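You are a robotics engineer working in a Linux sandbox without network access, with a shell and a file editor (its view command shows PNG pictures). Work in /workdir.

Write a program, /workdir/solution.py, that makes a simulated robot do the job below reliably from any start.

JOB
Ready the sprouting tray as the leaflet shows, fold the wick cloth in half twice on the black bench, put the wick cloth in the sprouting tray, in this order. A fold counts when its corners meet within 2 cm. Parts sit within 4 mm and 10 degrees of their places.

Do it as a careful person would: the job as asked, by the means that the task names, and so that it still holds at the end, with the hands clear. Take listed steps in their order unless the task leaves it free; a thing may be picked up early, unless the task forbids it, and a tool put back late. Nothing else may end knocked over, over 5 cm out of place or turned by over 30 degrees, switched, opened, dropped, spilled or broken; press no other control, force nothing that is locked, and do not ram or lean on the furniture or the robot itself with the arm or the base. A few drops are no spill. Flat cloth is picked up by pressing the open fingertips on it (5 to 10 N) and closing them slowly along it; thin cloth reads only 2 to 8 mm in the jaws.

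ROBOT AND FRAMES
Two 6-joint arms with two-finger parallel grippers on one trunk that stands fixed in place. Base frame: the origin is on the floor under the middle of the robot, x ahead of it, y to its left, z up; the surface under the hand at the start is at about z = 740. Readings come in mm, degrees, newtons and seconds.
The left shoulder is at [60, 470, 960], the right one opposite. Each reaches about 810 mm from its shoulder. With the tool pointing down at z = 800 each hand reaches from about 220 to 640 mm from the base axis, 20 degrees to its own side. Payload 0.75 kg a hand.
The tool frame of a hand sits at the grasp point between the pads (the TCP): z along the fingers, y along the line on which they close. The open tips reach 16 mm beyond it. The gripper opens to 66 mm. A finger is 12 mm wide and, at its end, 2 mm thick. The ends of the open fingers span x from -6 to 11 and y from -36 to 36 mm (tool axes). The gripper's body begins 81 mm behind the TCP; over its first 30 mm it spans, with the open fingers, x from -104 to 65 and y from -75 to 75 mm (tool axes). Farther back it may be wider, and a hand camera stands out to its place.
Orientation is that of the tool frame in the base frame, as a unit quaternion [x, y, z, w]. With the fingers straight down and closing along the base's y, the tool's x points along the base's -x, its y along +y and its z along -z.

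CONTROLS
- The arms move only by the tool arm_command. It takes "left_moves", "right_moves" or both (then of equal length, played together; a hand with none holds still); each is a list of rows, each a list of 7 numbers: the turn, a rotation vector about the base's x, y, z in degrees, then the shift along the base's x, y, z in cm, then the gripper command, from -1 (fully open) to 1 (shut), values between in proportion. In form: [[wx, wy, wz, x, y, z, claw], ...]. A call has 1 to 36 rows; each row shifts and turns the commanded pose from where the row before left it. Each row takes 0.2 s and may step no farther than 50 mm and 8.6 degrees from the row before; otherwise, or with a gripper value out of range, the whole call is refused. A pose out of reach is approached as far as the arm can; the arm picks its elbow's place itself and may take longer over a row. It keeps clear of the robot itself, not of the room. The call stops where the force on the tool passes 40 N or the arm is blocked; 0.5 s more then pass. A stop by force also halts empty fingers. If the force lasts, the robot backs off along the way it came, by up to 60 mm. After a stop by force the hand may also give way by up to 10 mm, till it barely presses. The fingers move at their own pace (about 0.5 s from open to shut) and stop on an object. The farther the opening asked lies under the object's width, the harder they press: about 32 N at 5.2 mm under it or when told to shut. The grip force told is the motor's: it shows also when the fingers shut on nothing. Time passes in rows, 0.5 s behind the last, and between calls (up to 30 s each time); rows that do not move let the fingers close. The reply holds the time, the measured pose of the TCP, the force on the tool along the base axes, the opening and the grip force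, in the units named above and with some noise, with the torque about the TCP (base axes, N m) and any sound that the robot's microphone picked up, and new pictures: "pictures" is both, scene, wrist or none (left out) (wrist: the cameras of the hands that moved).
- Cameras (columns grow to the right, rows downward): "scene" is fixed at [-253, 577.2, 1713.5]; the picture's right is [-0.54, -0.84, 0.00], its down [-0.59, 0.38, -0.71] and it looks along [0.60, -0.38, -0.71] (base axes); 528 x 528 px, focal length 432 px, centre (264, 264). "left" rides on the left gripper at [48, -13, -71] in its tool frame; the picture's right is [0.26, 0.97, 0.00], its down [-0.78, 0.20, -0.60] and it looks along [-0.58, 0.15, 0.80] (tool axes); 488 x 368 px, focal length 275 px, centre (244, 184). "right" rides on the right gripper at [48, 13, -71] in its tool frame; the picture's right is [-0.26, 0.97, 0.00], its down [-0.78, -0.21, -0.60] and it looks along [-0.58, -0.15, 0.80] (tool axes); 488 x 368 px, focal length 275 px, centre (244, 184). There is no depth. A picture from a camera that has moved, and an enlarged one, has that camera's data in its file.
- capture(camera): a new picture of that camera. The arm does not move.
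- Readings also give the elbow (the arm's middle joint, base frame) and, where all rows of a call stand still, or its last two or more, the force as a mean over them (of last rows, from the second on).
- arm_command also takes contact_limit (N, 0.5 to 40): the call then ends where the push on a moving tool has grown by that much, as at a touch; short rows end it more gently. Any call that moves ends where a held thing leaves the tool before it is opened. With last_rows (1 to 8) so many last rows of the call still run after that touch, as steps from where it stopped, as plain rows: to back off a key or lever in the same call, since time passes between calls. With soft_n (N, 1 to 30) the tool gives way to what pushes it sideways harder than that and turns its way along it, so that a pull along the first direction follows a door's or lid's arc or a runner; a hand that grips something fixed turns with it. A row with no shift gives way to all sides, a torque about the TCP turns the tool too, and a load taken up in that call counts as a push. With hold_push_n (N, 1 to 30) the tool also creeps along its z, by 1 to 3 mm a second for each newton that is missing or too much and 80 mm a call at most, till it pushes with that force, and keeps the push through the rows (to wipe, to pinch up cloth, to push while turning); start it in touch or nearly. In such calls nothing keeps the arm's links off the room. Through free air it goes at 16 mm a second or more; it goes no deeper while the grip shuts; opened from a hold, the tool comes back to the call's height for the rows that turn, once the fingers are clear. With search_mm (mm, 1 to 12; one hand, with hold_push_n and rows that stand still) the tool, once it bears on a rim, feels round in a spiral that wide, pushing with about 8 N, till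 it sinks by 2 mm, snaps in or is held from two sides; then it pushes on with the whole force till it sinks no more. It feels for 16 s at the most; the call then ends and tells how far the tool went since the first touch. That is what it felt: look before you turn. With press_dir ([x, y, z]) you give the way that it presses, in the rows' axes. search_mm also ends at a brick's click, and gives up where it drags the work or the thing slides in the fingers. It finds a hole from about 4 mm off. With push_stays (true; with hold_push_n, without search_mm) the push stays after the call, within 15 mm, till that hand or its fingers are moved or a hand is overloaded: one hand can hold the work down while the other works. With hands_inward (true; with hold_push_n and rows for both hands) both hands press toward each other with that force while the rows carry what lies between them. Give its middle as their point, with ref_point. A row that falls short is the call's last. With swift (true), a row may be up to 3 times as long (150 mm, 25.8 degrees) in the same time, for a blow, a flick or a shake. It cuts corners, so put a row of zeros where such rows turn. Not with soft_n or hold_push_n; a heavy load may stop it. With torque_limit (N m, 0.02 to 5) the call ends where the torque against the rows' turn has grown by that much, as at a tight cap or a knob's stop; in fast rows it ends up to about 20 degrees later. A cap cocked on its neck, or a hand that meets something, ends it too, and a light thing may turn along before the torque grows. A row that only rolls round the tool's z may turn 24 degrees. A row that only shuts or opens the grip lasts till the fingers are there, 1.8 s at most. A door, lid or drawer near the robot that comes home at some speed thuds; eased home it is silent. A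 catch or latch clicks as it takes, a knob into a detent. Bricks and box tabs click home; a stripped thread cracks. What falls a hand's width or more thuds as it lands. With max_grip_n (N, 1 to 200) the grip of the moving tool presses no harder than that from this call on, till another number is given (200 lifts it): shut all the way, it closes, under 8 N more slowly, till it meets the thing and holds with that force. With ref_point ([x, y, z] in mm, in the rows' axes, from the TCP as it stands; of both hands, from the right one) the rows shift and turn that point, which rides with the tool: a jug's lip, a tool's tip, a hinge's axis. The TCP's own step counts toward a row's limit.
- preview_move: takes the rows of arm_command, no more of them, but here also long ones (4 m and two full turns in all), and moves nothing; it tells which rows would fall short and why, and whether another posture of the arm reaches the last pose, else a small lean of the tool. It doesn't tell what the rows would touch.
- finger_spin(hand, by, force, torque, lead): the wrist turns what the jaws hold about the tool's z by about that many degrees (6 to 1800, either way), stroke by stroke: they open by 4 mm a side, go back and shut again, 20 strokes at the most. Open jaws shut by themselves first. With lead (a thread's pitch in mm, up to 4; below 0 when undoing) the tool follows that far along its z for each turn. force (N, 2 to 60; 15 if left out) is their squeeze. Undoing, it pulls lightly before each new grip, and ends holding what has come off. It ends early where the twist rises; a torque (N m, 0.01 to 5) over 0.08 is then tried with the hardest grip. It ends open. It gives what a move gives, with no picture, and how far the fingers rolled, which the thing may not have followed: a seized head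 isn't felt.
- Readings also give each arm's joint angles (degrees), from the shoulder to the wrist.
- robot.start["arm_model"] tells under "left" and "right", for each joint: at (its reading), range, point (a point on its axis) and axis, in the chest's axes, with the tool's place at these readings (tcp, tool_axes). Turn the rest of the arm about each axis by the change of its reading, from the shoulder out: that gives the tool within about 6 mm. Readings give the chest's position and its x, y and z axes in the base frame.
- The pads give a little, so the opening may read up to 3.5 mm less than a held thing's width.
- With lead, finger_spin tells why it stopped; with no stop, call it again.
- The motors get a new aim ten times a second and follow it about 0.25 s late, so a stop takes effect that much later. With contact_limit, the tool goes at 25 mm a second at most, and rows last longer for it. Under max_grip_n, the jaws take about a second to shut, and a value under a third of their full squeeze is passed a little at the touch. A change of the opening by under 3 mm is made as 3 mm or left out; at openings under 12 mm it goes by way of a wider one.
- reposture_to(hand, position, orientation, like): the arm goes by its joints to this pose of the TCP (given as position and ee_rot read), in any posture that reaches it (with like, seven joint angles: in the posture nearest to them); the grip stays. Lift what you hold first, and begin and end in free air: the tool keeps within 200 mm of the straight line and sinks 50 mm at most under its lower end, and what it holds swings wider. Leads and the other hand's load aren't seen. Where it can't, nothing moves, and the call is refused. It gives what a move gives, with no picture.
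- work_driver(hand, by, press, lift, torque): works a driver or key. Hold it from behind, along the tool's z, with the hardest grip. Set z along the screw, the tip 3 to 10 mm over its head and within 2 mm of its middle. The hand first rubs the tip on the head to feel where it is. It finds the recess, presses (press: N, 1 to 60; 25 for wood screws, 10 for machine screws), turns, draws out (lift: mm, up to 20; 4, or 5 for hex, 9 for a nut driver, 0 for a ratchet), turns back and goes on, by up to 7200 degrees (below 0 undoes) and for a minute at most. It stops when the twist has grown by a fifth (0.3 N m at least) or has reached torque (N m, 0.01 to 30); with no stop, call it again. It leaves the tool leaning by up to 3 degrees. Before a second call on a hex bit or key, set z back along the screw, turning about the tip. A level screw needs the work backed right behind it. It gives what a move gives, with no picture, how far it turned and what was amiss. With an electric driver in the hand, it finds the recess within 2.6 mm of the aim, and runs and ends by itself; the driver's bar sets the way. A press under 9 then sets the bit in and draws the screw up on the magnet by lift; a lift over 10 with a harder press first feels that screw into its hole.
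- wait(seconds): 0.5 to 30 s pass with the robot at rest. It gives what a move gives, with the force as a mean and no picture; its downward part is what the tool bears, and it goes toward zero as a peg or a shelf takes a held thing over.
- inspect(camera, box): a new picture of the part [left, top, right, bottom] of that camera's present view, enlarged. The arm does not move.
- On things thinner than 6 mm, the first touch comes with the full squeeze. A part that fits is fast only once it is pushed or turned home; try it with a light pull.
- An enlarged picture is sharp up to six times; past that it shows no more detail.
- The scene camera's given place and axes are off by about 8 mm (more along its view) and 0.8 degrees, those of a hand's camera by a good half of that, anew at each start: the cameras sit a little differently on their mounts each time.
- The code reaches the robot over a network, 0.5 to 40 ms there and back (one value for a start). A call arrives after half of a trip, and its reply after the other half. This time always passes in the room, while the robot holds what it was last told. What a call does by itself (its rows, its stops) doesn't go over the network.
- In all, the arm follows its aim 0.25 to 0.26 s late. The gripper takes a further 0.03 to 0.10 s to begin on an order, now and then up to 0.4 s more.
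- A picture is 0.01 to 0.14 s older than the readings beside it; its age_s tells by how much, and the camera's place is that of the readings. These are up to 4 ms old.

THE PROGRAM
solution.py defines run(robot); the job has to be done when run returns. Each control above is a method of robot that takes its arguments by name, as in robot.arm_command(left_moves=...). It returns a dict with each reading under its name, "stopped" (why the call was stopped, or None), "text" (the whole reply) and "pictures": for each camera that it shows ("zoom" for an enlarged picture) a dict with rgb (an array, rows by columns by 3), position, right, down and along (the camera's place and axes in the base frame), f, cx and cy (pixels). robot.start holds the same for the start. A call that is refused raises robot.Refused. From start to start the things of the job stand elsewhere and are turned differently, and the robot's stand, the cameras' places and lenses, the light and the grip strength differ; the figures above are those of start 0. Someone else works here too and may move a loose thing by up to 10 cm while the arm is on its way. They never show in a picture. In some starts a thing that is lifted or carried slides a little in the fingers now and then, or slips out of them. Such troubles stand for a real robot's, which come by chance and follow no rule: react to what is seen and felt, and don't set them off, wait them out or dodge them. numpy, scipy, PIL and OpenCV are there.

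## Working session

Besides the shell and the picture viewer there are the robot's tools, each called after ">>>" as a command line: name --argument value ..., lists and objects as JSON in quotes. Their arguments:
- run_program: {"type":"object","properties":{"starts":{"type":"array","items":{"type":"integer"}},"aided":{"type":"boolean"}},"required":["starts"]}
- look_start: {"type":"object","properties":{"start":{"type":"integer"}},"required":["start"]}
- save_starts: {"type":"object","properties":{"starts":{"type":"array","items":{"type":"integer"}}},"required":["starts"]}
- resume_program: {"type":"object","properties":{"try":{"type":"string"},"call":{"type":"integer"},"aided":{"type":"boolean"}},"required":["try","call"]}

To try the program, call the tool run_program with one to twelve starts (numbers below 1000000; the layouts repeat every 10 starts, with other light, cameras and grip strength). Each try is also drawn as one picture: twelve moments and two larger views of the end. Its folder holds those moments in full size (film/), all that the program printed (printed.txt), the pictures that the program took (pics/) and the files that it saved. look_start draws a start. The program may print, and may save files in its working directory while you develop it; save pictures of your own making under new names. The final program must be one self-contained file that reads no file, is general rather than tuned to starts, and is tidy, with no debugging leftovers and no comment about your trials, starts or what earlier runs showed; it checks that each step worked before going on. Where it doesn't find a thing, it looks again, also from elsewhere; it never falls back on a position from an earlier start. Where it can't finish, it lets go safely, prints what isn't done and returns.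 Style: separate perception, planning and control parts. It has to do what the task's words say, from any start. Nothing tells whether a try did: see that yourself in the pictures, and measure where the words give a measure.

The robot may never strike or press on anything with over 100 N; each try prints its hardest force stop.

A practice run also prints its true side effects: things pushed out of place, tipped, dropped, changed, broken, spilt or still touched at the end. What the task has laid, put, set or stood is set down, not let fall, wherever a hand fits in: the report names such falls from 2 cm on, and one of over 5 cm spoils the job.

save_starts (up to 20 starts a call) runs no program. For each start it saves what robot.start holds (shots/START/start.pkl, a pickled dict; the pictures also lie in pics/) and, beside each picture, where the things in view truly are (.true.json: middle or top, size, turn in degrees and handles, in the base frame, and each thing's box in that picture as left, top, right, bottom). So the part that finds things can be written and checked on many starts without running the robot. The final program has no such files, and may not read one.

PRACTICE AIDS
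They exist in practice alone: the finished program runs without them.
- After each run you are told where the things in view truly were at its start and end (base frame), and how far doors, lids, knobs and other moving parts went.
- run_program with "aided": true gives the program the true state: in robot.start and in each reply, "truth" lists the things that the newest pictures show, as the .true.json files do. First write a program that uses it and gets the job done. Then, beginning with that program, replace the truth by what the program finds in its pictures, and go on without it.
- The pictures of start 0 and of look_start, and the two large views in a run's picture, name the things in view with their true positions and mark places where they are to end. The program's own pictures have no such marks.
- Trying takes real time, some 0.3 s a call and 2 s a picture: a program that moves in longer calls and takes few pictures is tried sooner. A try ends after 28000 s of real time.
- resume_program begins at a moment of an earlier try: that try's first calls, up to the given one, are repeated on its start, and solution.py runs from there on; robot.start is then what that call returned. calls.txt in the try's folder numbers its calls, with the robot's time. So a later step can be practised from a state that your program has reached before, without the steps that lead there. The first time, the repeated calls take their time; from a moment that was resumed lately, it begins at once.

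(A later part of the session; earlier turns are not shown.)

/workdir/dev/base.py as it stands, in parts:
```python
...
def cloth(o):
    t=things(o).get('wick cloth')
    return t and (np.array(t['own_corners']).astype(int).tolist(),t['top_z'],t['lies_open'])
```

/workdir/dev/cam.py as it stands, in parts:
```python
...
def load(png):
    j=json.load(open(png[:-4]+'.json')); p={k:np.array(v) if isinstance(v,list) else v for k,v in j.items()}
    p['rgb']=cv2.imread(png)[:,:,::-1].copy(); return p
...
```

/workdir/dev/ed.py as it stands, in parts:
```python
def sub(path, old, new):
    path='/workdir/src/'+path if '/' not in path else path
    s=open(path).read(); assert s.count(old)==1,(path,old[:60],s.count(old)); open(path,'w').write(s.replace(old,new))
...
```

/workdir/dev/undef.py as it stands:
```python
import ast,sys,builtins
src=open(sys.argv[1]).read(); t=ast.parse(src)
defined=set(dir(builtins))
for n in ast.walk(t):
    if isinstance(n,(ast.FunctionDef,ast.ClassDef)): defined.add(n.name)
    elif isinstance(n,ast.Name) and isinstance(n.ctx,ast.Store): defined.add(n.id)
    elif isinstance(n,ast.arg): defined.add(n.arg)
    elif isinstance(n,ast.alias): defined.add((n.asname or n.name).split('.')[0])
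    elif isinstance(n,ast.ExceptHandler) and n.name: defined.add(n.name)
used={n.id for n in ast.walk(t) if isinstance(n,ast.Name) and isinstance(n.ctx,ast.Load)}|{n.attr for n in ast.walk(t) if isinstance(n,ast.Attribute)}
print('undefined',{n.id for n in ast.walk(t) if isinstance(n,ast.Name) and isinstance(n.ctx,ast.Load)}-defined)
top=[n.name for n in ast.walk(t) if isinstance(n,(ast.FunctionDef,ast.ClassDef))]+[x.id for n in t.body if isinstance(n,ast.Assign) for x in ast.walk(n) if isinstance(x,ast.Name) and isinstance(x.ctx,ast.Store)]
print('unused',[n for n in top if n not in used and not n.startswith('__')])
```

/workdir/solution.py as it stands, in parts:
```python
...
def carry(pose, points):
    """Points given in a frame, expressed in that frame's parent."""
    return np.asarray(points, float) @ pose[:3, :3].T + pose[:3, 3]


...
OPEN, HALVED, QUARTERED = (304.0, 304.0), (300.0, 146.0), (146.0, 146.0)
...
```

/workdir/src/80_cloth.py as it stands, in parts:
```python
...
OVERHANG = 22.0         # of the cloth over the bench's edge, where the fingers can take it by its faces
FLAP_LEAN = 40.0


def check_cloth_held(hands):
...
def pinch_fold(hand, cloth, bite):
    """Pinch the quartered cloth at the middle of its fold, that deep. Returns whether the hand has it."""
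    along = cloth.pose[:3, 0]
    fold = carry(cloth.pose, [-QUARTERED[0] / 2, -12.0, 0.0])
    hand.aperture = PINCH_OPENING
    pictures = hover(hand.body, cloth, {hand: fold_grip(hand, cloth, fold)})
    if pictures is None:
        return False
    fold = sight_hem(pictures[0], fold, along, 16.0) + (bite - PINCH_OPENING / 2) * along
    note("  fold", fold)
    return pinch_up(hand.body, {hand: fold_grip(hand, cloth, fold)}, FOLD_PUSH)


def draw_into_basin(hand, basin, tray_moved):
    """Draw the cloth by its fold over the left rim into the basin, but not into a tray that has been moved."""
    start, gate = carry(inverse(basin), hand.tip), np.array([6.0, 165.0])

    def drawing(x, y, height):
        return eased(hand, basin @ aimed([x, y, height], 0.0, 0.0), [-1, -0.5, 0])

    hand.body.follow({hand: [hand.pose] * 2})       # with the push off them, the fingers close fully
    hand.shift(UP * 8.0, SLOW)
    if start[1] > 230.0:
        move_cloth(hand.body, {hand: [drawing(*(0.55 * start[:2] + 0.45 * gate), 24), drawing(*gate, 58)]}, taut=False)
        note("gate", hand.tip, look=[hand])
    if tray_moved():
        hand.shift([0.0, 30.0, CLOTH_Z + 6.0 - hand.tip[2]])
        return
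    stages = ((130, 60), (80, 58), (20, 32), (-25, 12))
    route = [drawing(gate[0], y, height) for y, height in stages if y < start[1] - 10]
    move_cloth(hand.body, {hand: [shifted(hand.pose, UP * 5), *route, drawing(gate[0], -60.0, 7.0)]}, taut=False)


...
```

```bash
cd /workdir && python3 - <<'E'
import pickle,glob,os,numpy as np
for r in ['062_start17','096_start0','097_start1','101_start2','104_start14','105_start15','106_start26','107_start18']:
    LOG=pickle.load(open('runs/%s/log.pkl'%r,'rb'))
    print(r,' '.join('%d:%.1f'%(i,o['right_width']) for i,(n,k,o) in enumerate(LOG[:90]) if 'right_width' in o and 26<o['right_width']<34))
E
ls runs/117_start30; sed -n 40,56p runs/117_start30/calls.txt | cut -c1-260; cat src/50_control.py
```

```text
062_start17 46:30.6 47:30.6 49:30.1 51:30.1 53:30.1 54:30.1 55:30.1 56:30.1 57:30.1 58:30.1 59:30.1 60:30.1 61:30.1 62:30.1 73:30.4 74:30.4 76:30.4 78:30.4 80:30.4 81:30.4 82:30.4 83:30.4 84:30.4 85:30.4 86:30.4
096_start0 44:30.4 45:30.4 47:30.4 49:30.4 51:30.4 52:30.4 53:30.4 54:30.4 55:30.4 56:30.4 66:30.8 67:30.8 69:30.8 71:30.8 73:30.8 74:30.8 75:30.8 76:30.8 77:30.8 78:30.8 79:30.8 89:28.3
097_start1 46:30.7 47:30.7 49:30.7 51:30.7 53:30.7 54:30.7 55:30.7 56:30.7 57:30.7 58:30.7 59:30.7 69:30.7 70:30.7 72:30.7 74:30.7 76:30.7 77:30.7 78:30.7 79:30.7
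101_start2 44:30.5 45:30.5 47:30.5 49:30.5 51:30.5 52:30.5 53:30.5 54:30.5 65:30.4 66:30.4 68:30.4 70:30.4 72:30.4 73:30.4 74:30.4 75:30.4 76:30.4 77:30.4 78:30.4 88:28.3 89:28.3
104_start14 46:31.0 47:31.0 49:31.0 51:31.0 53:31.0 54:31.0 55:31.0 56:31.0 57:31.0 58:31.0 69:30.4 70:30.4 72:30.4 74:30.4 76:30.4 77:30.4 78:30.4 79:30.4 80:30.4
105_start15 43:30.6 44:30.6 46:30.6 48:30.6 50:30.6 51:30.6 52:30.6 53:30.6 54:30.6 55:30.6 65:30.6 66:30.6 68:30.6 70:30.6 72:30.6 73:30.6 74:30.6 75:30.6 85:28.2 86:28.2 88:28.2
106_start26 45:30.8 46:30.8 48:30.4 50:30.4 52:30.4 53:30.4 54:30.4 55:30.4 56:30.4 67:30.8 68:30.8 70:30.8 72:30.8 74:30.8 75:30.8 76:30.8 77:30.8 78:30.8 79:30.8
107_start18 45:30.6 46:30.6 48:30.6 50:30.6 52:30.6 53:30.6 54:30.6 55:30.6 56:30.6 67:30.7 68:30.7 70:30.7 72:30.7 74:30.7 75:30.7 76:30.7 77:30.7 78:30.7 88:28.4 89:28.4
calls.txt
film
film.png
pics
printed.txt
solution.py
40 60.4 s arm_command
41 60.4 s inspect
42 63.5 s arm_command
43 64.3 s arm_command
44 66.1 s arm_command
45 68.3 s arm_command
46 68.3 s inspect
47 72.2 s arm_command
48 72.2 s capture
49 74.2 s arm_command
50 74.2 s inspect
51 75.2 s arm_command
52 75.9 s arm_command
53 76.7 s arm_command
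54 77.8 s arm_command
55 79.1 s arm_command
56 80.3 s arm_command
# ============================================================================
# Control: moving the hands
# ============================================================================

PLAY = np.array([0.27, 0.72, 0.38, 0.15, 0.18, 0.1])     # a joint's lag behind its command, by friction
STIFFNESS = np.array([0.75, 4.0, 3.5, 0.18, 0.65, 0.18])  # N m per degree
FAST, STEADY, SLOW = 38.0, 18.0, 6.0                      # mm per row
SHUT = 0.0
OUT_OF_REACH = "out of reach"


def span(a, b):
    """How far apart two poses are, with a degree counting as 5.5 mm."""
    step = difference(b, a)
    return max(np.linalg.norm(step[:3]), 5.5 * np.linalg.norm(step[3:]), 1e-3)


def spaced(routes, speed):
    """Poses, one for each row, along routes that are travelled together with a gentle start and stop."""
    legs = np.max([[span(a, b) for a, b in zip(route, route[1:])] for route in routes], 0)
    marks = np.r_[0.0, np.cumsum(legs)]
    count = int(np.ceil(marks[-1] / speed)) + (marks[-1] > 0.6 * speed) + (marks[-1] > 3 * speed)
    pace = np.minimum(np.minimum(np.arange(count) + 0.7, count - 0.5 - np.arange(count)) / 2.0, 1.0)
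    rows = [[] for _ in routes]
    for done in np.cumsum(pace) / pace.sum() * marks[-1]:
        leg = min(np.searchsorted(marks, done) - 1, len(legs) - 1)
        for route, poses in zip(routes, rows):
            poses.append(nudged(route[leg], difference(route[leg + 1], route[leg]) * (done - marks[leg]) / legs[leg]))
    return rows


class Hand:
    """One arm with its gripper and camera. All its poses are true ones, not readings."""

    def __init__(self, body, side):
        self.body, self.side = body, side
        self.sign = 1.0 if side == "left" else -1.0
        self.model = ArmModel(body.robot.start, side)
        self.slack = np.zeros(6)      # where in the friction's play each joint's command lies
        self.sag = np.zeros(6)        # what is added to the commands to bear the load
        self.strain = np.zeros(6)     # how far the commands lie beyond something that the hand presses on
        self.load = 0.0
        self.aperture = FULL_OPENING
        self.read(body.robot.start)

    def read(self, reply):
        rough = np.array(reply[self.side + "_joint angles"], float)[ArmModel.JOINTS]
        joints = self.model.refined(rough, stated_tool(reply, self.side))
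        if self.strain.any():
            self.strain = self.strain - (joints - self.joints)
        self.joints = joints
        self.opening = float(reply[self.side + "_width"])
        note(setattr(self, "force", np.array(reply[self.side + "_ft_force"], float)))

    @property
    def pose(self):
        return self.model.true_pose(self.joints)

    @property
    def tip(self):
        return carry(self.pose, FINGERTIP)

    def commands(self, poses):
        """Joint commands, from the present one on, that overcome friction and load along the poses."""
        joints, slack = self.joints, self.slack
        commands = [joints + slack + self.sag + self.strain]
        for pose in poses:
            previous, joints = joints, self.model.reading_for(pose, joints)
            slack = np.clip(slack + 8.0 * (joints - previous), -PLAY, PLAY)
            lever = np.degrees(self.model.forward(joints, True)[1][2]) / 1000.0
            self.sag = self.load * lever / STIFFNESS
            commands.append(joints + slack + self.sag)
        self.slack = slack
        return commands

    def can_follow(self, *poses):
        """Whether the robot would go through the poses, which it does not where it would come too near itself."""
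        joints = [self.joints]
        for pose in poses:
            joints.append(self.model.reading_for(pose, joints[-1]))
        aims = [self.model.forward(each) for each in joints]
        rows = [self.body.row(difference(b, a), self.aperture) for a, b in zip(aims, aims[1:])]
        return "fall short" not in self.body.robot.preview_move(**{self.side + "_moves": rows})["text"]

    def picture(self, data):
        picture = Picture(data, self.pose @ self.model.mount)
        picture.tool, picture.joints = self.pose, self.joints
        picture.hide_fingers(self.opening)
        return picture

    def look(self, window=None):
        """A new picture; with a window (left, top, right, bottom) an enlarged one."""
        if window is None:
            return self.picture(self.body.call("capture", camera=self.side)["pictures"][self.side])
        box = [int(edge) for edge in window]
        return self.picture(self.body.call("inspect", camera=self.side, box=box)["pictures"]["zoom"])

    def move(self, *poses, speed=FAST, **options):
        return self.body.move({self: poses}, speed, **options)

    def shift(self, vector, speed=STEADY, **options):
        return self.move(shifted(self.pose, vector), speed=speed, **options)

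    def set_opening(self, opening, rows=1):
        self.body.set_openings({self: opening}, rows)

    def settle(self, pose, point=FINGERTIP, level=1.8, height=2.5):
        """Bring a point that rides with the tool to where it is in the pose; the wrist does the last of it."""
        goal = carry(pose, point)
        for attempt in range(6):
            now = self.pose
            miss = goal - carry(now, point)
            askew = np.linalg.norm(difference(pose, now)[3:])
            lenience = 1.0 + 0.15 * attempt
            if abs(miss[2]) > height * lenience or np.linalg.norm(miss[:2]) > 4.0 or askew > 2.0 * lenience:
                stopped = self.move(pose, speed=STEADY)
            elif np.linalg.norm(miss[:2]) > level * lenience:
                wrist = now[:3, 3] - self.model.hand_length * now[:3, 2]
                lever = carry(now, point) - wrist
                step = np.r_[miss[:2], -(miss[:2] @ lever[:2]) / lever[2]]
                turn = np.degrees(np.cross(lever, step)) / (lever @ lever)
                stopped = self.move(turned(now, turn, wrist), speed=STEADY)
            else:
                return True
            if stopped:
                break
        return False


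class Body:
    """Both hands, and the calls to the robot."""

    def __init__(self, robot):
        self.robot = robot
        self.hands = {side: Hand(self, side) for side in ("left", "right")}

    def call(self, control, **arguments):
        reply = getattr(self.robot, control)(**arguments)
        for hand in self.hands.values():
            if hand.side + "_position" in reply:
                hand.read(reply)
        return reply

    def move(self, routes, speed=FAST, **options):
        """Move hands together through their poses, passing over rows that lie just out of reach.

        Returns why the move was stopped, or None.
        """
        tracks = dict(zip(routes, spaced([[hand.pose, *poses] for hand, poses in routes.items()], speed)))
        for _ in range(4):
            stopped = self.follow(tracks, **options)
            if stopped != OUT_OF_REACH:
                break
            gaps = sum(np.array([span(hand.pose, pose) for pose in poses]) for hand, poses in tracks.items())
            if gaps[-1] < 25.0:
                return None
            tracks = {hand: poses[min(gaps.argmin() + 2, len(poses) - 1):] for hand, poses in tracks.items()}
        return stopped

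    def follow(self, tracks, pressing=False, opening=None, **options):
        """Move hands together through poses that lie a row apart, in free air or pressing on something.

        If an opening is given, the fingers go to it on the way.
        """
        before = {hand: hand.joints for hand in tracks}
        steps, goals = {}, {}
        for hand, poses in tracks.items():
            commands = hand.commands(poses)
            goals[hand] = commands[-1] - hand.slack - hand.sag
            aims = [hand.model.forward(joints) for joints in commands]
            steps[hand] = np.array([difference(b, a) for a, b in zip(aims, aims[1:])])
        pieces = np.max([np.maximum(np.linalg.norm(s[:, :3], axis=1) / 49.0, np.linalg.norm(s[:, 3:], axis=1) / 8.4)
                         for s in steps.values()], 0).astype(int) + 1
        rows = {}
        for hand, some in steps.items():
            widths = np.linspace(hand.aperture, hand.aperture if opening is None else opening, pieces.sum() + 1)
            rows[hand] = list(map(self.row, np.repeat(some / pieces[:, None], pieces, 0), widths[1:]))
            hand.aperture = widths[-1]
        stopped = self.send(rows, **options)
        for hand, joints in before.items():
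            moved = hand.joints - joints
            short = np.zeros(6) if stopped else goals[hand] - hand.joints
            hand.strain = short * pressing
            stuck = (np.abs(moved) < 0.08) & (not pressing)
            hand.slack = np.where(stuck, np.clip(hand.slack + short, -0.85 * PLAY, 0.85 * PLAY), hand.slack)
        return stopped

    def set_openings(self, openings, count=1):
        rows = {hand: [self.row(np.zeros(6), width) for width in np.linspace(hand.aperture, opening, count + 1)[1:]]
                for hand, opening in openings.items()}
        for hand, opening in openings.items():
            hand.aperture = opening
        self.send(rows)
        if any(opening == SHUT and hand.opening > 60 for hand, opening in openings.items()):
            self.call("wait", seconds=0.5)

    def pinch(self, hands, push):
        """Press the open fingertips on what is under them and close them slowly along it."""
        for _ in range(3):
            for hand in hands:
                hand.load = -push
            self.follow({hand: [hand.pose] * 2 for hand in hands}, pressing=True)
            count = max(int((max(hand.opening for hand in hands) - 14.0) / 7.0) + 1, 1)
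            rows = {}
            for hand in hands:
                widths = np.linspace(hand.opening, min(hand.opening, 14.0), count + 1)[1:]
                rows[hand] = [self.row(np.zeros(6), width) for width in (*widths, SHUT)]
            stopped = self.send(rows)
            for hand in hands:
                hand.load, hand.aperture = 0.0, max(hand.opening, 12.0) if stopped else SHUT
            if not stopped:
                return

    def send(self, rows, **options):
        for first in range(0, len(next(iter(rows.values()))), 36):
            moves = {hand.side + "_moves": some[first:first + 36] for hand, some in rows.items()}
            reply = self.call("arm_command", **moves, **options)
            stopped = reply["stopped"] or (OUT_OF_REACH if OUT_OF_REACH in reply["text"] else None)
            if stopped:
                for hand in rows:
                    hand.slack, hand.sag, hand.strain = np.zeros((3, 6))
                return stopped
        return None

    @staticmethod
    def row(step, opening):
        claw = np.clip(1.0 - 2.0 * opening / FULL_OPENING, -1.0, 1.0)
        return [float(value) for value in (*step[3:], *(step[:3] / 10.0), claw)]
```

```bash
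cd /workdir && cat dev/shift.py; python3 dev/shift.py 91; cat dev/debug.py | head -120; cat dev/build.sh
```

```text
import re,sys,glob,os,numpy as np
np.set_printoptions(precision=0,suppress=True,linewidth=200)
for d in sorted(glob.glob('/workdir/runs/*')):
    if int(os.path.basename(d)[:3])<int(sys.argv[1]) or not os.path.exists(d+'/notes.txt'): continue
    L=open(d+'/notes.txt').read().split('\n')
    if not any('== put' in l for l in L): continue
    last=None; out=[]; put=False; yaw=None; rows=[]
    for l in L:
        m=re.search(r'TRUE (\S+) top',l)
        if m: last=np.array(eval(m.group(1)),float)
        if '== put' in l: put=True
        if not put or last is None: continue
        m=re.search(r'\] folded \[([^\]]*)\] (\S+)',l)
        if m:
            mid=np.array(m.group(1).split(),float); v=last.mean(0)[:2]-mid[:2]; yaw=np.degrees(np.arctan2(v[1],v[0]))-45; rows.append(('folded',last,yaw))
        m=re.search(r'\] (held|gate) \[([^\]]*)\]',l)
        if m:
            tip=np.array(m.group(2).split(),float); v=last.mean(0)[:2]-tip[:2]; rows.append((m.group(1),last,np.degrees(np.arctan2(v[1],v[0]))-(38 if m.group(1)=='held' else 45)))
    print(os.path.basename(d))
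    for n,c,y in rows:
        a=np.radians(y); R=np.array([[np.cos(a),np.sin(a)],[-np.sin(a),np.cos(a)]]); q=(c[:,:2]-c[:,:2].mean(0))@R.T
        print('   %-7s yaw %4.0f along %s across %s z %s spread %.0f'%(n,y,q[:,0],q[:,1],c[:,2]-740,np.linalg.norm(c[:,None,:2]-c[:,:2],axis=-1).max()))
092_start6
   folded  yaw  -89 along [ 1. -8.  8. -0.] across [ 3. -8.  7. -3.] z [ 1. 11.  7.  2.] spread 22
   held    yaw  -67 along [  3. -12.  10.  -0.] across [ 4. -8.  5. -1.] z [ 1. 11.  6.  2.] spread 26
   gate    yaw   12 along [  3. -11.   7.   1.] across [  6. -16.   9.   1.] z [ 1. 12.  6.  2.] spread 30
   folded  yaw   17 along [  4. -10.   5.   1.] across [  5. -17.  10.   2.] z [ 5. 15. 10.  6.] spread 31
093_start8
   folded  yaw    9 along [  9. -13.  -9.  12.] across [-2. -1. -1.  4.] z [2. 1. 1. 1.] spread 26
   held    yaw    3 along [  9. -12.  -8.  12.] across [ 2. -4. -2.  3.] z [2. 1. 1. 1.] spread 25
   gate    yaw   83 along [ 4. -9. -6. 11.] across [ 6. -4. -4.  2.] z [2. 0. 1. 1.] spread 20
   folded  yaw   96 along [ 0. -5. -4.  8.] across [ 7. -3. -3. -1.] z [7. 5. 5. 7.] spread 12
094_start16
   folded  yaw   19 along [ 4. -7.  1.  3.] across [ 4. -5. -4.  5.] z [8. 1. 1. 4.] spread 14
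   held    yaw   14 along [ 1. -6.  2.  3.] across [ 5. -6. -5.  6.] z [7. 1. 1. 4.] spread 15
   gate    yaw   94 along [ 2. -7.  2.  3.] across [ 8. -8. -6.  6.] z [7. 1. 1. 4.] spread 17
   folded  yaw   96 along [ 1. -7.  1.  4.] across [10. -8. -7.  5.] z [7. 5. 6. 7.] spread 19
095_start9
   folded  yaw    4 along [ 6. -3.  5. -9.] across [-5. -0.  0.  4.] z [13.  1.  2.  3.] spread 17
   held    yaw   -4 along [ 5. -3.  5. -8.] across [-2. -1.  0.  2.] z [10.  1.  2.  2.] spread 14
   gate    yaw  101 along [ 8. -6.  2. -5.] across [ 2. -3. -0.  1.] z [2. 1. 2. 3.] spread 15
   folded  yaw  111 along [ 3. -7. -3.  6.] across [ 5. -1.  0. -4.] z [8. 5. 5. 8.] spread 14
100_start1
   folded  yaw    0 along [ 2. -8. -4.  9.] across [-20.   7.   8.   5.] z [17.  1.  2.  8.] spread 29
   folded  yaw    2 along [ 2. -8. -4.  9.] across [-20.   7.   8.   5.] z [17.  1.  2.  8.] spread 29
   folded  yaw    2 along [ 2. -8. -4.  9.] across [-20.   7.   8.   5.] z [17.  1.  2.  8.] spread 29
   folded  yaw    0 along [ 2. -7. -3.  9.] across [-18.   7.   8.   4.] z [16.  1.  2.  6.] spread 27
   held    yaw   -1 along [ 0. -6. -2.  8.] across [-17.   6.   7.   4.] z [16.  1.  2.  6.] spread 24
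   gate    yaw   79 along [-25.   1.   4.  20.] across [ 1. -0.  1. -2.] z [13.  1.  2.  8.] spread 45
   folded  yaw   99 along [-31.   4.   5.  21.] across [ 19.  -2.  -2. -16.] z [16.  5.  5. 23.] spread 63
101_start2
   folded  yaw   22 along [-81.  21.  21.  39.] across [-50.  34.  34. -17.] z [5. 1. 2. 3.] spread 132
   held    yaw    2 along [-54.   6.   5.  43.] across [-81.  41.  41.  -2.] z [4. 1. 2. 4.] spread 136
   gate    yaw   81 along [-44.   2.   0.  41.] across [-54.  32.  31. -10.] z [61.  1.  2.  5.] spread 98
   folded  yaw   78 along [  8.  -5. -20.  17.] across [  6.  11.  13. -31.] z [5. 5. 6. 9.] spread 58
102_start2
   folded  yaw   15 along [  7. -12.  -8.  13.] across [-16.   9.  11.  -5.] z [10.  1.  2.  1.] spread 31
   held    yaw    7 along [  8. -12.  -8.  13.] across [-11.   6.   8.  -4.] z [7. 1. 2. 1.] spread 27
   gate    yaw   75 along [  7. -13.  -7.  13.] across [-6.  4.  6. -4.] z [5. 1. 2. 1.] spread 27
   folded  yaw   73 along [ 5. -9. -7. 10.] across [-0.  2.  4. -6.] z [8. 5. 6. 7.] spread 21
103_start2
   folded  yaw   13 along [-1. -4.  0.  5.] across [ 3. -3. -2.  2.] z [12.  1.  2.  3.] spread 9
   held    yaw    6 along [-2. -5.  0.  6.] across [ 6. -4. -4.  1.] z [9. 1. 1. 1.] spread 12
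   gate    yaw   81 along [-2. -4.  0.  6.] across [ 7. -4. -4.  1.] z [9. 1. 1. 1.] spread 12
   folded  yaw   78 along [-3. -1. -1.  5.] across [12. -5. -7. -1.] z [5. 5. 5. 6.] spread 19
104_start14
   folded  yaw   11 along [ 10. -13.  -7.  10.] across [ 1.  2.  0. -4.] z [1. 1. 1. 1.] spread 24
   held    yaw    2 along [  9. -13.  -7.  11.] across [ 1.  1. -0. -3.] z [1. 1. 1. 1.] spread 24
   gate    yaw   91 along [  6. -11.  -6.  11.] across [ 4. -1. -1. -3.] z [1. 1. 1. 1.] spread 22
   folded  yaw   86 along [ 4. -6. -5.  7.] across [ 5.  1. -1. -4.] z [5. 5. 5. 6.] spread 14
105_start15
   folded  yaw   13 along [ 5. -1.  4. -8.] across [-3.  2.  2. -1.] z [7. 1. 2. 5.] spread 13
   held    yaw    6 along [ 7. -4.  1. -5.] across [-2.  2.  2. -2.] z [6. 1. 2. 3.] spread 12
   gate    yaw  113 along [ 9. -6. -1. -2.] across [-2.  2.  2. -3.] z [3. 1. 2. 3.] spread 15
   folded  yaw  115 along [ 4. -2. -3.  1.] across [ 2. -1.  2. -3.] z [8. 5. 6. 7.] spread 7
106_start26
   folded  yaw   12 along [10. -5.  4. -9.] across [-6.  4.  3. -2.] z [19.  1.  1.  3.] spread 20
   held    yaw    4 along [11. -5.  3. -9.] across [-3.  3.  4. -4.] z [18.  1.  1.  3.] spread 19
   gate    yaw   96 along [12. -8.  1. -5.] across [-0.  2.  2. -3.] z [11.  1.  1.  3.] spread 20
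   folded  yaw   99 along [ 2. -6. -4.  8.] across [ 5.  1.  2. -7.] z [10.  5.  6.  9.] spread 16
107_start18
   folded  yaw   23 along [-2.  1.  5. -4.] across [ 3.  1. -1. -3.] z [4. 1. 1. 3.] spread 9
   held    yaw   17 along [-5.  2.  6. -3.] across [ 5. -0. -1. -4.] z [3. 1. 1. 3.] spread 12
   gate    yaw   88 along [-11.   6.  10.  -5.] across [ 7.  0. -1. -6.] z [3. 1. 1. 3.] spread 22
   folded  yaw   96 along [-14.  10.  10.  -7.] across [10.  1. -2. -8.] z [5. 5. 6. 7.] spread 27
108_start18
   folded  yaw   23 along [-2.  1.  5. -4.] across [ 3.  1. -1. -3.] z [4. 1. 1. 3.] spread 9
   held    yaw   17 along [-3.  0.  5. -3.] across [ 4.  1. -1. -4.] z [4. 1. 1. 3.] spread 9
   gate    yaw   87 along [-5.  1.  6. -3.] across [ 7. -1. -1. -5.] z [3. 1. 1. 3.] spread 14
   folded  yaw  105 along [-6.  5.  7. -5.] across [11. -3. -3. -5.] z [5. 5. 5. 7.] spread 19
109_start18
   folded  yaw   23 along [-2.  1.  5. -4.] across [ 3.  1. -1. -3.] z [4. 1. 1. 3.] spread 9
   held    yaw   17 along [-4.  2.  6. -3.] across [ 4.  0. -1. -3.] z [3. 1. 1. 3.] spread 11
   gate    yaw   88 along [-6.  3.  7. -4.] across [ 6. -0. -1. -5.] z [3. 1. 1. 3.] spread 15
   folded  yaw  102 along [-8.  7.  8. -7.] across [11. -1. -4. -6.] z [5. 5. 6. 7.] spread 22
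110_start18
   folded  yaw   23 along [-2.  1.  5. -4.] across [ 3.  1. -1. -3.] z [4. 1. 1. 3.] spread 9
   held    yaw   17 along [-3.  1.  5. -3.] across [ 4.  0. -1. -3.] z [3. 1. 1. 3.] spread 9
   gate    yaw   85 along [-8.  3.  7. -2.] across [11. -2. -3. -6.] z [2. 1. 1. 3.] spread 20
   folded  yaw  104 along [-8.  6.  7. -5.] across [14. -4. -5. -5.] z [5. 5. 5. 7.] spread 24
111_start18
   folded  yaw   23 along [-2.  1.  5. -4.] across [ 3.  1. -1. -3.] z [4. 1. 1. 3.] spread 9
   held    yaw   17 along [-4.  2.  6. -4.] across [ 5.  0. -1. -4.] z [3. 1. 1. 3.] spread 12
   gate    yaw   95 along [-14.   8.  12.  -6.] across [10. -1. -2. -7.] z [1. 1. 1. 3.] spread 29
   folded  yaw   98 along [-17.  13.  12.  -8.] across [13. -2. -3. -8.] z [5. 5. 6. 9.] spread 34
112_start18
   folded  yaw   23 along [-2.  1.  5. -4.] across [ 3.  1. -1. -3.] z [4. 1. 1. 3.] spread 9
   held    yaw   15 along [-5.  3.  7. -4.] across [ 5.  0. -1. -4.] z [3. 1. 1. 3.] spread 13
   gate    yaw   85 along [-17.   8.  12.  -2.] across [14. -3. -3. -8.] z [1. 1. 1. 4.] spread 34
   folded  yaw   96 along [-18.  11.  11.  -5.] across [16. -3. -5. -8.] z [ 5.  5.  6. 10.] spread 36
113_start18
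   folded  yaw   23 along [-2.  1.  5. -4.] across [ 3.  1. -1. -3.] z [4. 1. 1. 3.] spread 9
   held    yaw   17 along [-2.  1.  5. -4.] across [ 3.  1. -0. -3.] z [4. 1. 1. 3.] spread 9
   gate    yaw   81 along [-4.  1.  5. -3.] across [ 5. -0. -1. -4.] z [3. 1. 1. 3.] spread 11
   folded  yaw   95 along [-6.  3.  6. -4.] across [10. -2. -3. -5.] z [6. 5. 5. 7.] spread 18
114_start18
   folded  yaw   21 along [-2.  1.  5. -4.] across [ 3.  1. -1. -3.] z [4. 1. 1. 3.] spread 9
   held    yaw   17 along [-10.   3.   7.   0.] across [11. -2. -3. -6.] z [2. 1. 1. 4.] spread 23
   gate    yaw   54 along [-14.   3.   8.   3.] across [13. -3. -3. -7.] z [1. 1. 1. 3.] spread 27
   folded  yaw   77 along [-6. -1.  5.  2.] across [ 6. -1. -3. -2.] z [7. 5. 5. 9.] spread 14
   folded  yaw   88 along [-5. -1.  4.  1.] across [ 7. -1. -4. -3.] z [7. 5. 5. 9.] spread 14
115_start18
   folded  yaw   23 along [-2.  1.  5. -4.] across [ 3.  1. -1. -3.] z [4. 1. 1. 3.] spread 9
   held    yaw   16 along [-2.  0.  5. -4.] across [ 4. -0. -0. -3.] z [3. 1. 1. 3.] spread 9
   gate    yaw  102 along [-3.  1.  6. -3.] across [ 9. -1. -2. -5.] z [2. 1. 1. 3.] spread 14
   folded  yaw  107 along [-6.  5.  6. -4.] across [12. -3. -4. -5.] z [5. 5. 5. 7.] spread 20


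# ---- development harness
import pickle, traceback, io, sys, time
np.set_printoptions(precision=1, suppress=True, linewidth=200)
LOG=[]; STATE={}
def note(*words,look=()):
    if words[0] is None: return
    for hand in look: hand.look()
    if words[0]=='film':
        if FILM:
            r=STATE['robot']; p=Picture(r.start['pictures']['scene']); X=np.array(words[1] if len(words)>1 else (420,-50,770),float); c=p.project(X); h=230*p.scale_at(X)
            r.inspect(camera='scene',box=[int(c[0]-h),int(c[1]-h),int(c[0]+h),int(c[1]+h)])
        return
    with open('notes.txt','a') as f:
        f.write('[%d %.0fs] '%(len(LOG)-1+STATE.get('base',0),STATE.get('t',0))+' '.join(('%.2f'%w if isinstance(w,(float,np.floating)) else str(w)) for w in words)+'\n')
def truth(name):
    return STATE.get('truth',{}).get(name)
class Logged:
    def __init__(s,r):
        s._r=r; s.start=r.start; s.Refused=r.Refused; LOG.append(('start',{},r.start))
    def __getattr__(s,n):
        def f(**k):
            o=getattr(s._r,n)(**k); LOG.append((n,k,o)); STATE['t']=o.get('time_s',STATE.get('t',0))
            if o.get('stopped'): note('   stop:',o['stopped'][:110])
            for l in o['text'].split('\n'):
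                if 'sound' in l or 'heard' in l or 'short' in l: note('   text:',l[:160])
            for t in o.get('truth',[]): STATE.setdefault('truth',{})[t['name']+(' top' if 'top' in t else '')]=t
            for t in o.get('truth',[]):
                if t['name']=='wick cloth' and o.get('pictures'):
                    c=np.array(t['own_corners']); line='   TRUE %s top %d open %.2f spread %.0f'%(str(c.astype(int).tolist()).replace(' ',''),t['top_z'],t['lies_open'],np.linalg.norm(c[:,None,:2]-c[:,:2],axis=-1).max())
                    if line!=STATE.get('line'): STATE['line']=line; note(line)
            return o
        return f
def _flat(x,memo):
    if id(x) in memo: return memo[id(x)]
    if isinstance(x,Logged): return None
    if type(x).__name__ in('Job','Body','Hand','ArmModel','Holder','Socket','Cloth','Watch'):
        d=memo[id(x)]={'__class__':type(x).__name__}
        d.update({k:_flat(v,memo) for k,v in vars(x).items() if k!='body' or type(x).__name__!='Holder'}); return d
    if isinstance(x,(list,tuple)): return [_flat(v,memo) for v in x]
    if isinstance(x,dict): return {k:_flat(v,memo) for k,v in x.items()}
    return x if isinstance(x,(np.ndarray,float,int,str,bool,np.generic)) else None
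def _restore(x,d,seen):
    if id(x) in seen: return
    seen.add(id(x))
    for k,v in d.items():
        if k=='__class__' or v is None: continue
        if k=='watch':
            w=x.watch=Watch.__new__(Watch); w.body,w.tray,w.seen,w.alarm=x.body,x.tray,v['seen'],False; continue
        cur=getattr(x,k,None)
        if isinstance(v,dict) and '__class__' in v and k!='cloth':
            if cur is None: cur=globals()[v['__class__']].__new__(globals()[v['__class__']]); setattr(x,k,cur)
            _restore(cur,v,seen)
        elif k=='sockets':
            for a,b in zip(cur,v): a.filled=b['filled']
        elif k=='cloth': x.cloth=Cloth(v['pose'],tuple(v['size']))
        elif k=='hands':
            for n in v: _restore(cur[n],v[n],seen)
        else: setattr(x,k,v)
def run(robot):
    robot=STATE['robot']=Logged(robot)
    try:
        if RESUME:
            now=robot.start
            first,base,saved=pickle.load(open('/workdir/runs/%s/ck_%s.pkl'%RESUME,'rb'))
            robot.start=first; job=Job(robot); _restore(job,saved,set()); STATE['base']=base
            LOG[0]=('start',{},first)
            if globals().get('ADHOC'):
                for h in job.body.hands.values(): h.strain=np.zeros(6); h.slack=np.zeros(6); h.sag=np.zeros(6); h.read(now); h.aperture=SHUT if h.opening<8 else h.opening
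            if job.watch is None and job.bench_edge: job.watch=Watch(job.body,job.tray)
        else: job=Job(robot); first=robot.start
        steps=dict(zip('survey fetch feeder1 feeder2 red purple stake park first second put return'.split(),[s for _,s in job.steps()]))
        for name in PLAN or list(steps):
            note('==',name)
            steps[name]() if name in steps else globals()[name](job)
            note('film'); pickle.dump((first,len(LOG)-1+STATE.get('base',0),_flat(job,{})),open('ck_%s.pkl'%name,'wb'))
            note('== done',name,{h.side:h.model.errors for h in job.body.hands.values()} if name=='survey' else '')
        if not PLAN: job.clear_hands()
    except Exception: print(traceback.format_exc()[-900:])
    finally: pickle.dump(LOG,open('log.pkl','wb'))

import os
def queued():
    n=int(max(os.listdir('/workdir/runs'))[:3]); return QUEUE[max(0,min(len(QUEUE)-1,n-Q0))]
#!/bin/bash
# build.sh [extra files]: lib.py from src; solution.py = src + extras
cd /workdir; cat src/*.py > dev/lib.py; cat src/*.py "$@" > solution.py
```

```bash
cd /workdir/dev && cat ed.py && python3 - <<'E'
from ed import sub
sub('../src/80_cloth.py','fold = carry(cloth.pose, [-QUARTERED[0] / 2, -12.0, 0.0])','fold = carry(cloth.pose, [-QUARTERED[0] / 2, FOLD_ASIDE, 0.0])')
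sub('../src/80_cloth.py','np.array([6.0, 165.0])','np.array([-FOLD_ASIDE / 2, 165.0])')
sub('../src/80_cloth.py','FLAP_LEAN = 40.0\n','FLAP_LEAN = 40.0\nFOLD_ASIDE = -12.0\n')
E
cat > cfg.py <<'E'
import os
def queued():
    n=int(max(os.listdir('/workdir/runs'))[:3]); return QUEUE[max(0,min(len(QUEUE)-1,n-Q0))]
RESUME=('107_start18','second'); PLAN=['put']; FILM=True
FOLD_ASIDE=15.0
E
cd .. && dev/build.sh dev/debug.py dev/cfg.py && python3 dev/undef.py solution.py; grep -n FOLD_ASIDE solution.py
```

```text
def sub(path, old, new):
    path='/workdir/src/'+path if '/' not in path else path
    s=open(path).read(); assert s.count(old)==1,(path,old[:60],s.count(old)); open(path,'w').write(s.replace(old,new))
def between(path,a,b,new):
    path='/workdir/src/'+path
    s=open(path).read(); i=s.index(a); j=s.index(b,i); open(path,'w').write(s[:i]+new+s[j:])
undefined {'Q0', 'QUEUE'}
unused ['run', 'truth', 'run', 'queued', 'queued']
1587:FOLD_ASIDE = -12.0
2005:    fold = carry(cloth.pose, [-QUARTERED[0] / 2, FOLD_ASIDE, 0.0])
2017:    start, gate = carry(inverse(basin), hand.tip), np.array([-FOLD_ASIDE / 2, 165.0])
2290:FOLD_ASIDE=15.0
```

>>> resume_program --try "107_start18" --call 228 --aided true

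```text
start 18: the program ran to its end; ended at 361 s after 23 calls; force stops 0; side effects: none; picture: runs/118_start18/film.png
truly, at the start (base frame, mm): sprouting tray middle [460.0, -405.0, 753.0], turned -78.0 degrees; drip feeder middle [722.0, 267.0, 789.0], turned -78.0 degrees; dial thermometer middle [534.0, 227.0, 769.0], turned -78.0 degrees; name stake middle [628.0, 247.0, 774.0], turned -78.0 degrees; moisture meter middle [581.0, 237.0, 769.0], turned -78.0 degrees; drip feeder middle [675.0, 257.0, 789.0], turned -78.0 degrees; wick cloth middle [486.0, -56.0, 740.0], its own corners [[325.0, 97.0, 741.0], [333.0, -206.0, 741.0], [637.0, -203.0, 741.0], [629.0, 99.0, 741.0]], 100% lying open; black bench top [615.0, -95.0, 740.0], turned -90.0 degrees; sprouting tray top [439.0, -410.0, 744.0], turned -78.0 degrees; leaflet middle [765.0, -194.0, 873.0], turned -92.0 degrees
truly, at the end (base frame, mm): sprouting tray middle [461.0, -405.0, 753.0], turned -77.0 degrees; drip feeder middle [548.0, -291.0, 789.0], turned -77.0 degrees; dial thermometer middle [558.0, -336.0, 769.0], turned -77.0 degrees; name stake middle [568.0, -380.0, 774.0], turned -76.0 degrees; moisture meter middle [578.0, -425.0, 769.0], turned -77.0 degrees; drip feeder middle [589.0, -470.0, 789.0], turned -78.0 degrees; wick cloth middle [449.0, -410.0, 748.0], its own corners [[358.0, -360.0, 745.0], [379.0, -336.0, 745.0], [379.0, -333.0, 745.0], [379.0, -352.0, 748.0]], 28% lying open; black bench top [615.0, -95.0, 740.0], turned -90.0 degrees; sprouting tray top [440.0, -410.0, 744.0], turned -77.0 degrees; socket block middle [519.0, 310.0, 753.0], turned -89.0 degrees
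```

```bash
cd /workdir && python3 dev/shift.py 118; grep -v TRUE runs/118*/notes.txt | tail -30
```

```text
118_start18
   folded  yaw   23 along [-2.  1.  5. -4.] across [ 3.  1. -1. -3.] z [4. 1. 1. 3.] spread 9
   held    yaw    9 along [-3.  0.  5. -3.] across [ 3.  0.  0. -3.] z [4. 1. 1. 3.] spread 9
   gate    yaw   80 along [-16.   8.  13.  -5.] across [14. -4. -4. -5.] z [1. 1. 1. 4.] spread 35
   folded  yaw   99 along [-12.   8.  11.  -7.] across [18. -7. -7. -4.] z [5. 5. 5. 8.] spread 34
[228 0s] == put
[230 330s] folded [483.4 -52.6 741.5] 21.93 0.93
[231 330s] new green 0.00
[231 330s] laid [120.6 339.3] 9.22
[233 334s] in place 0.89
[233 334s]   fold [411.7 -65.3 741.5]
[236 338s] down [-0.1 -0.3 -0.1]
[238 342s] pinched (array([ 1.7, -0.8, -1.7]), 10.9)
[239 342s] held [413.5 -65.9 741.8]
[242 351s] moved [3.6 1.5 7.  1.1 2.2 0.2]
[243 351s] gate [ 399.9 -248.7  808.2]
[244 351s] new green 0.00
[245 355s] moved [-3.7  4.   0.4  0.5  0.7  0.2]
[249 361s] folded [ 461.1 -409.6  741.5] 95.41 0.89
[250 361s] new green 0.00
[250 361s] laid [20.3 -4. ] 82.70
[251 361s] == done put 
```

```bash
cd /workdir && ls runs/118_start18/pics runs/118_start18/film runs/115_start18/pics | tail -70; cat dev/mont.py
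```

```text
runs/115_start18/pics:
267_zoom.json
267_zoom.png
269_right.json
269_right.png
270_scene.json
270_scene.png
272_right.json
272_right.png
277_right.json
277_right.png
282_right.json
282_right.png
287_right.json
287_right.png
288_scene.json
288_scene.png

runs/118_start18/film:
00_323s.png
01_323s.png
02_330s.png
03_330s.png
04_351s.png
05_351s.png
06_351s.png
07_351s.png
08_361s.png
09_361s.png
10_361s.png
11_361s.png

runs/118_start18/pics:
267_zoom.json
267_zoom.png
269_right.json
269_right.png
270_scene.json
270_scene.png
272_right.json
272_right.png
278_right.json
278_right.png
283_right.json
283_right.png
284_scene.json
284_scene.png
289_right.json
289_right.png
290_scene.json
290_scene.png
291_zoom.json
291_zoom.png
import sys,cv2,glob,numpy as np,os
# usage: mont.py out cols scale files...
out,cols,sc=sys.argv[1],int(sys.argv[2]),float(sys.argv[3])
fs=sys.argv[4:]
ims=[]
for f in fs:
    im=cv2.imread(f); im=cv2.resize(im,None,fx=sc,fy=sc,interpolation=cv2.INTER_AREA if sc<1 else cv2.INTER_CUBIC)
    cv2.putText(im,os.path.basename(f)[:-4],(3,14),0,.5,(0,255,255),1); ims.append(im)
H=max(i.shape[0] for i in ims); W=max(i.shape[1] for i in ims)
ims=[cv2.copyMakeBorder(i,0,H-i.shape[0],0,W-i.shape[1],0) for i in ims]
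while len(ims)%cols: ims.append(ims[0]*0)
cv2.imwrite('/workdir/view/'+out+'.png',np.vstack([np.hstack(ims[i:i+cols]) for i in range(0,len(ims),cols)]))
```

```bash
cd /workdir && python3 dev/mont.py a 4 0.9 runs/118_start18/pics/{272,278,283,289}_right.png runs/115_start18/pics/{272,277,282,287}_right.png
```

```text
(no output)
```

View /workdir/view/a.png

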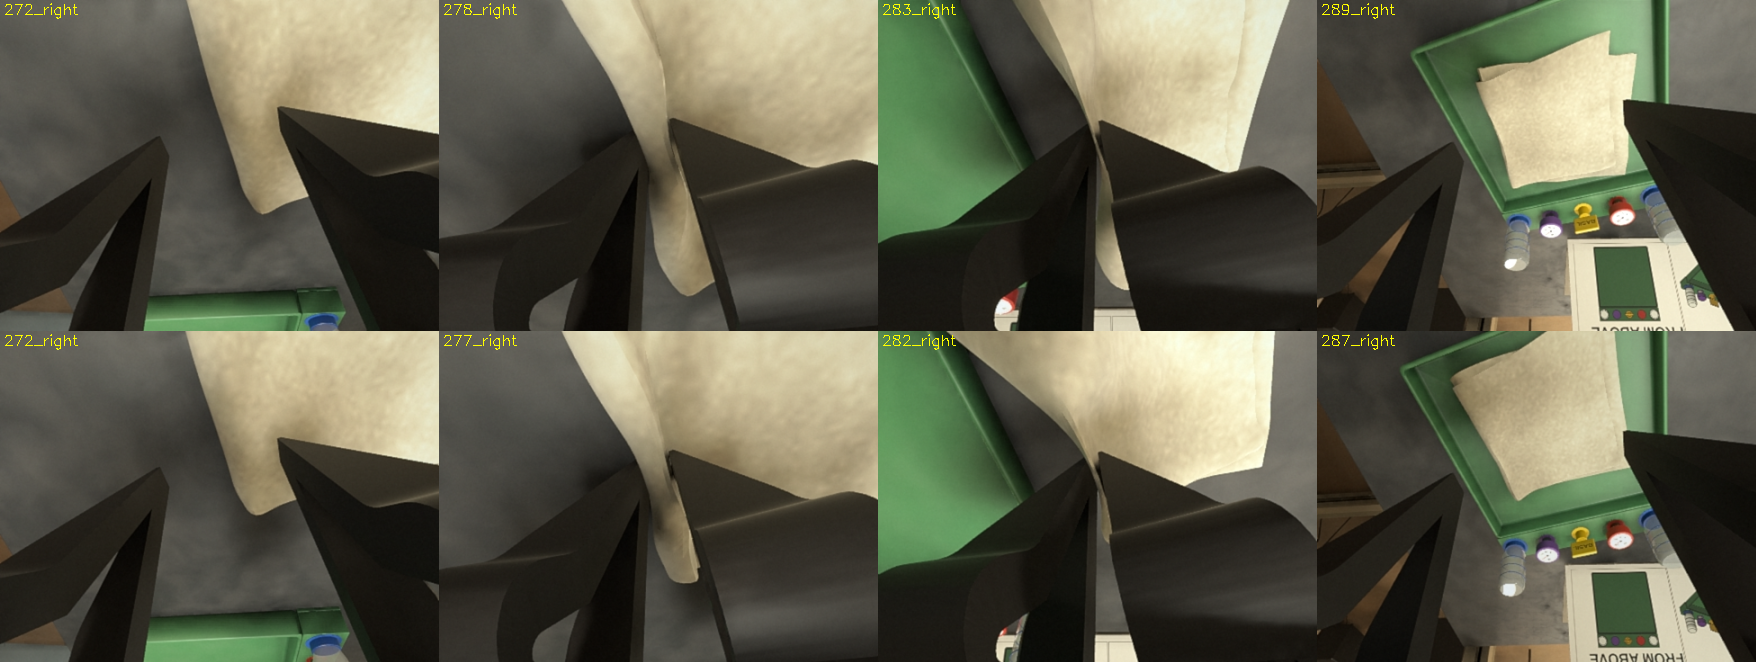

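```bash
cd /workdir && for d in runs/09[2-5]* runs/10[3-9]* runs/11[0-58]*; do echo "$(basename $d): $(awk '/== put/,/== done put/' $d/notes.txt | grep -E 'pinched|  fold ' | sed 's/array//' | tr '\n' ' ') $(grep -E 'pinch_fold\(hand, cloth, [0-9]|bite in' $d/solution.py | tr -s ' ' | tr '\n' ' ')"; done; python3 - <<'E'
import pickle
for r in ['113_start18','115_start18','118_start18','106_start26','105_start15','104_start14','103_start2','094_start16']:
    LOG=pickle.load(open('/workdir/runs/%s/log.pkl'%r,'rb'))
    w=[(i,o['right_width']) for i,(n,k,o) in enumerate(LOG) if 'right_width' in o]
    w=[x for x in w if x[1]<20][-6:]
    print(r,w)
E
```

```text
092_start6: [143 210s]   fold [401.3  58.  741.5] [150 219s] pinched (([ 1.8, -4.4, -2.4]), 6.4)   if pinch_fold(hand, cloth, 23.0 + 1.5 * attempt): 
093_start8: [134 191s]   fold [406.4 -62.5 741.5] [139 202s] pinched (([ 3.1, -0.7, -2.4]), 7.9)   if pinch_fold(hand, cloth, 23.0 + 1.5 * attempt): 
094_start16: [132 188s]   fold [413.4 -59.9 741.5] [136 199s] pinched (([ 4.2, -2.5, -3.2]), 3.4)   if pinch_fold(hand, cloth, 23.0 + 1.5 * attempt): 
095_start9: [128 191s]   fold [397.  -43.3 741.5] [133 202s] pinched (([ 4.7, -2.4, -1.7]), 5.9)   if pinch_fold(hand, cloth, 23.0 + 1.5 * attempt): 
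103_start2: [260 352s]   fold [405.1 -61.8 741.5] [264 364s] pinched (([ 1.6, -2.6, -1.1]), 5.0)   if pinch_fold(hand, cloth, 23.0 + 1.5 * attempt): 
104_start14: [286 398s]   fold [407.2 -71.5 741.5] [290 409s] pinched (([-0.5, -0.7, -0.2]), 8.2)   if pinch_fold(hand, cloth, 23.0 + 1.5 * attempt): 
105_start15: [247 369s]   fold [411.2 -74.4 741.5] [251 381s] pinched (([ 1.4, -3.9, -1.6]), 6.6)   if pinch_fold(hand, cloth, 23.0 + 1.5 * attempt): 
106_start26: [245 347s]   fold [404.3 -39.4 741.5] [250 354s] pinched (([ 1. , -0.7, -3.4]), 4.9)   if pinch_fold(hand, cloth, 23.0 + 1.5 * attempt): 
107_start18: [233 334s]   fold [416.4 -92.5 741.5] [237 345s] pinched (([-0.3, -2.3, -1.6]), 6.8)   if pinch_fold(hand, cloth, 23.0 + 1.5 * attempt): 
108_start18: [233 334s]   fold [416.3 -92.5 741.5] [237 340s] pinched (([ 2.3, -2.5, -0.7]), 8.7)   if pinch_fold(hand, cloth, 23.0 + 1.5 * attempt): 
109_start18: [233 334s]   fold [416.3 -92.5 741.5] [237 340s] pinched (([ 1.3, -2.4, -0.8]), 8.2)   if pinch_fold(hand, cloth, 23.0 + 1.5 * attempt): 
110_start18: [233 334s]   fold [416.2 -92.5 741.5] [237 341s] pinched (([ 3.5,  0.1, -0.7]), 7.7)   if pinch_fold(hand, cloth, 23.0 + 1.5 * attempt): 
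111_start18: [233 334s]   fold [416.2 -92.6 741.5] [237 345s] pinched (([-0. , -3. , -1.6]), 6.9)   if pinch_fold(hand, cloth, 23.0 + 1.5 * attempt): 
112_start18: [233 334s]   fold [410.7 -94.8 741.5] [237 345s] pinched (([ 1.8, -0.1, -1.6]), 7.4)   if pinch_fold(hand, cloth, 23.0 + 1.5 * attempt): 
113_start18: [233 334s]   fold [423.8 -89.5 741.5] [237 340s] pinched (([ 1.2, -0.2, -1.7]), 10.0)   if pinch_fold(hand, cloth, 23.0 + 1.5 * attempt): 
114_start18: [233 332s]   fold [428.3 -84.7 741.5] [238 345s] pinched (([-1. , -2.9, -1.4]), 8.2)   if pinch_fold(hand, cloth, 23.0 + 1.5 * attempt): 
115_start18: [233 334s]   fold [418.2 -91.8 741.5] [237 345s] pinched (([ 1.9, -0.4, -1.6]), 9.9)   if pinch_fold(hand, cloth, 23.0 + 1.5 * attempt): 
118_start18: [233 334s]   fold [411.7 -65.3 741.5] [238 342s] pinched (([ 1.7, -0.8, -1.7]), 10.9)   if pinch_fold(hand, cloth, 30.0 + attempt): 
113_start18 [(9, 10.0), (11, 9.3), (12, 9.1), (13, 2.9), (15, 3.1)]
115_start18 [(9, 9.9), (11, 9.8), (12, 3.0), (13, 2.8), (15, 2.8)]
118_start18 [(10, 10.9), (12, 10.0), (13, 9.4), (14, 3.3), (17, 3.8)]
106_start26 [(230, 2.3), (233, 14.1), (250, 4.9), (252, 2.7), (253, 2.7), (256, 2.7)]
105_start15 [(232, 1.8), (235, 13.8), (251, 6.6), (253, 1.8), (254, 1.8), (257, 1.8)]
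104_start14 [(268, 2.0), (271, 2.0), (274, 13.9), (290, 8.2), (292, 2.6), (295, 2.6)]
103_start2 [(57, 1.7), (60, 1.7), (63, 13.7), (79, 5.0), (81, 3.9), (84, 3.9)]
094_start16 [(114, 1.7), (117, 1.9), (120, 13.9), (136, 3.4), (138, 2.7), (141, 2.7)]
```

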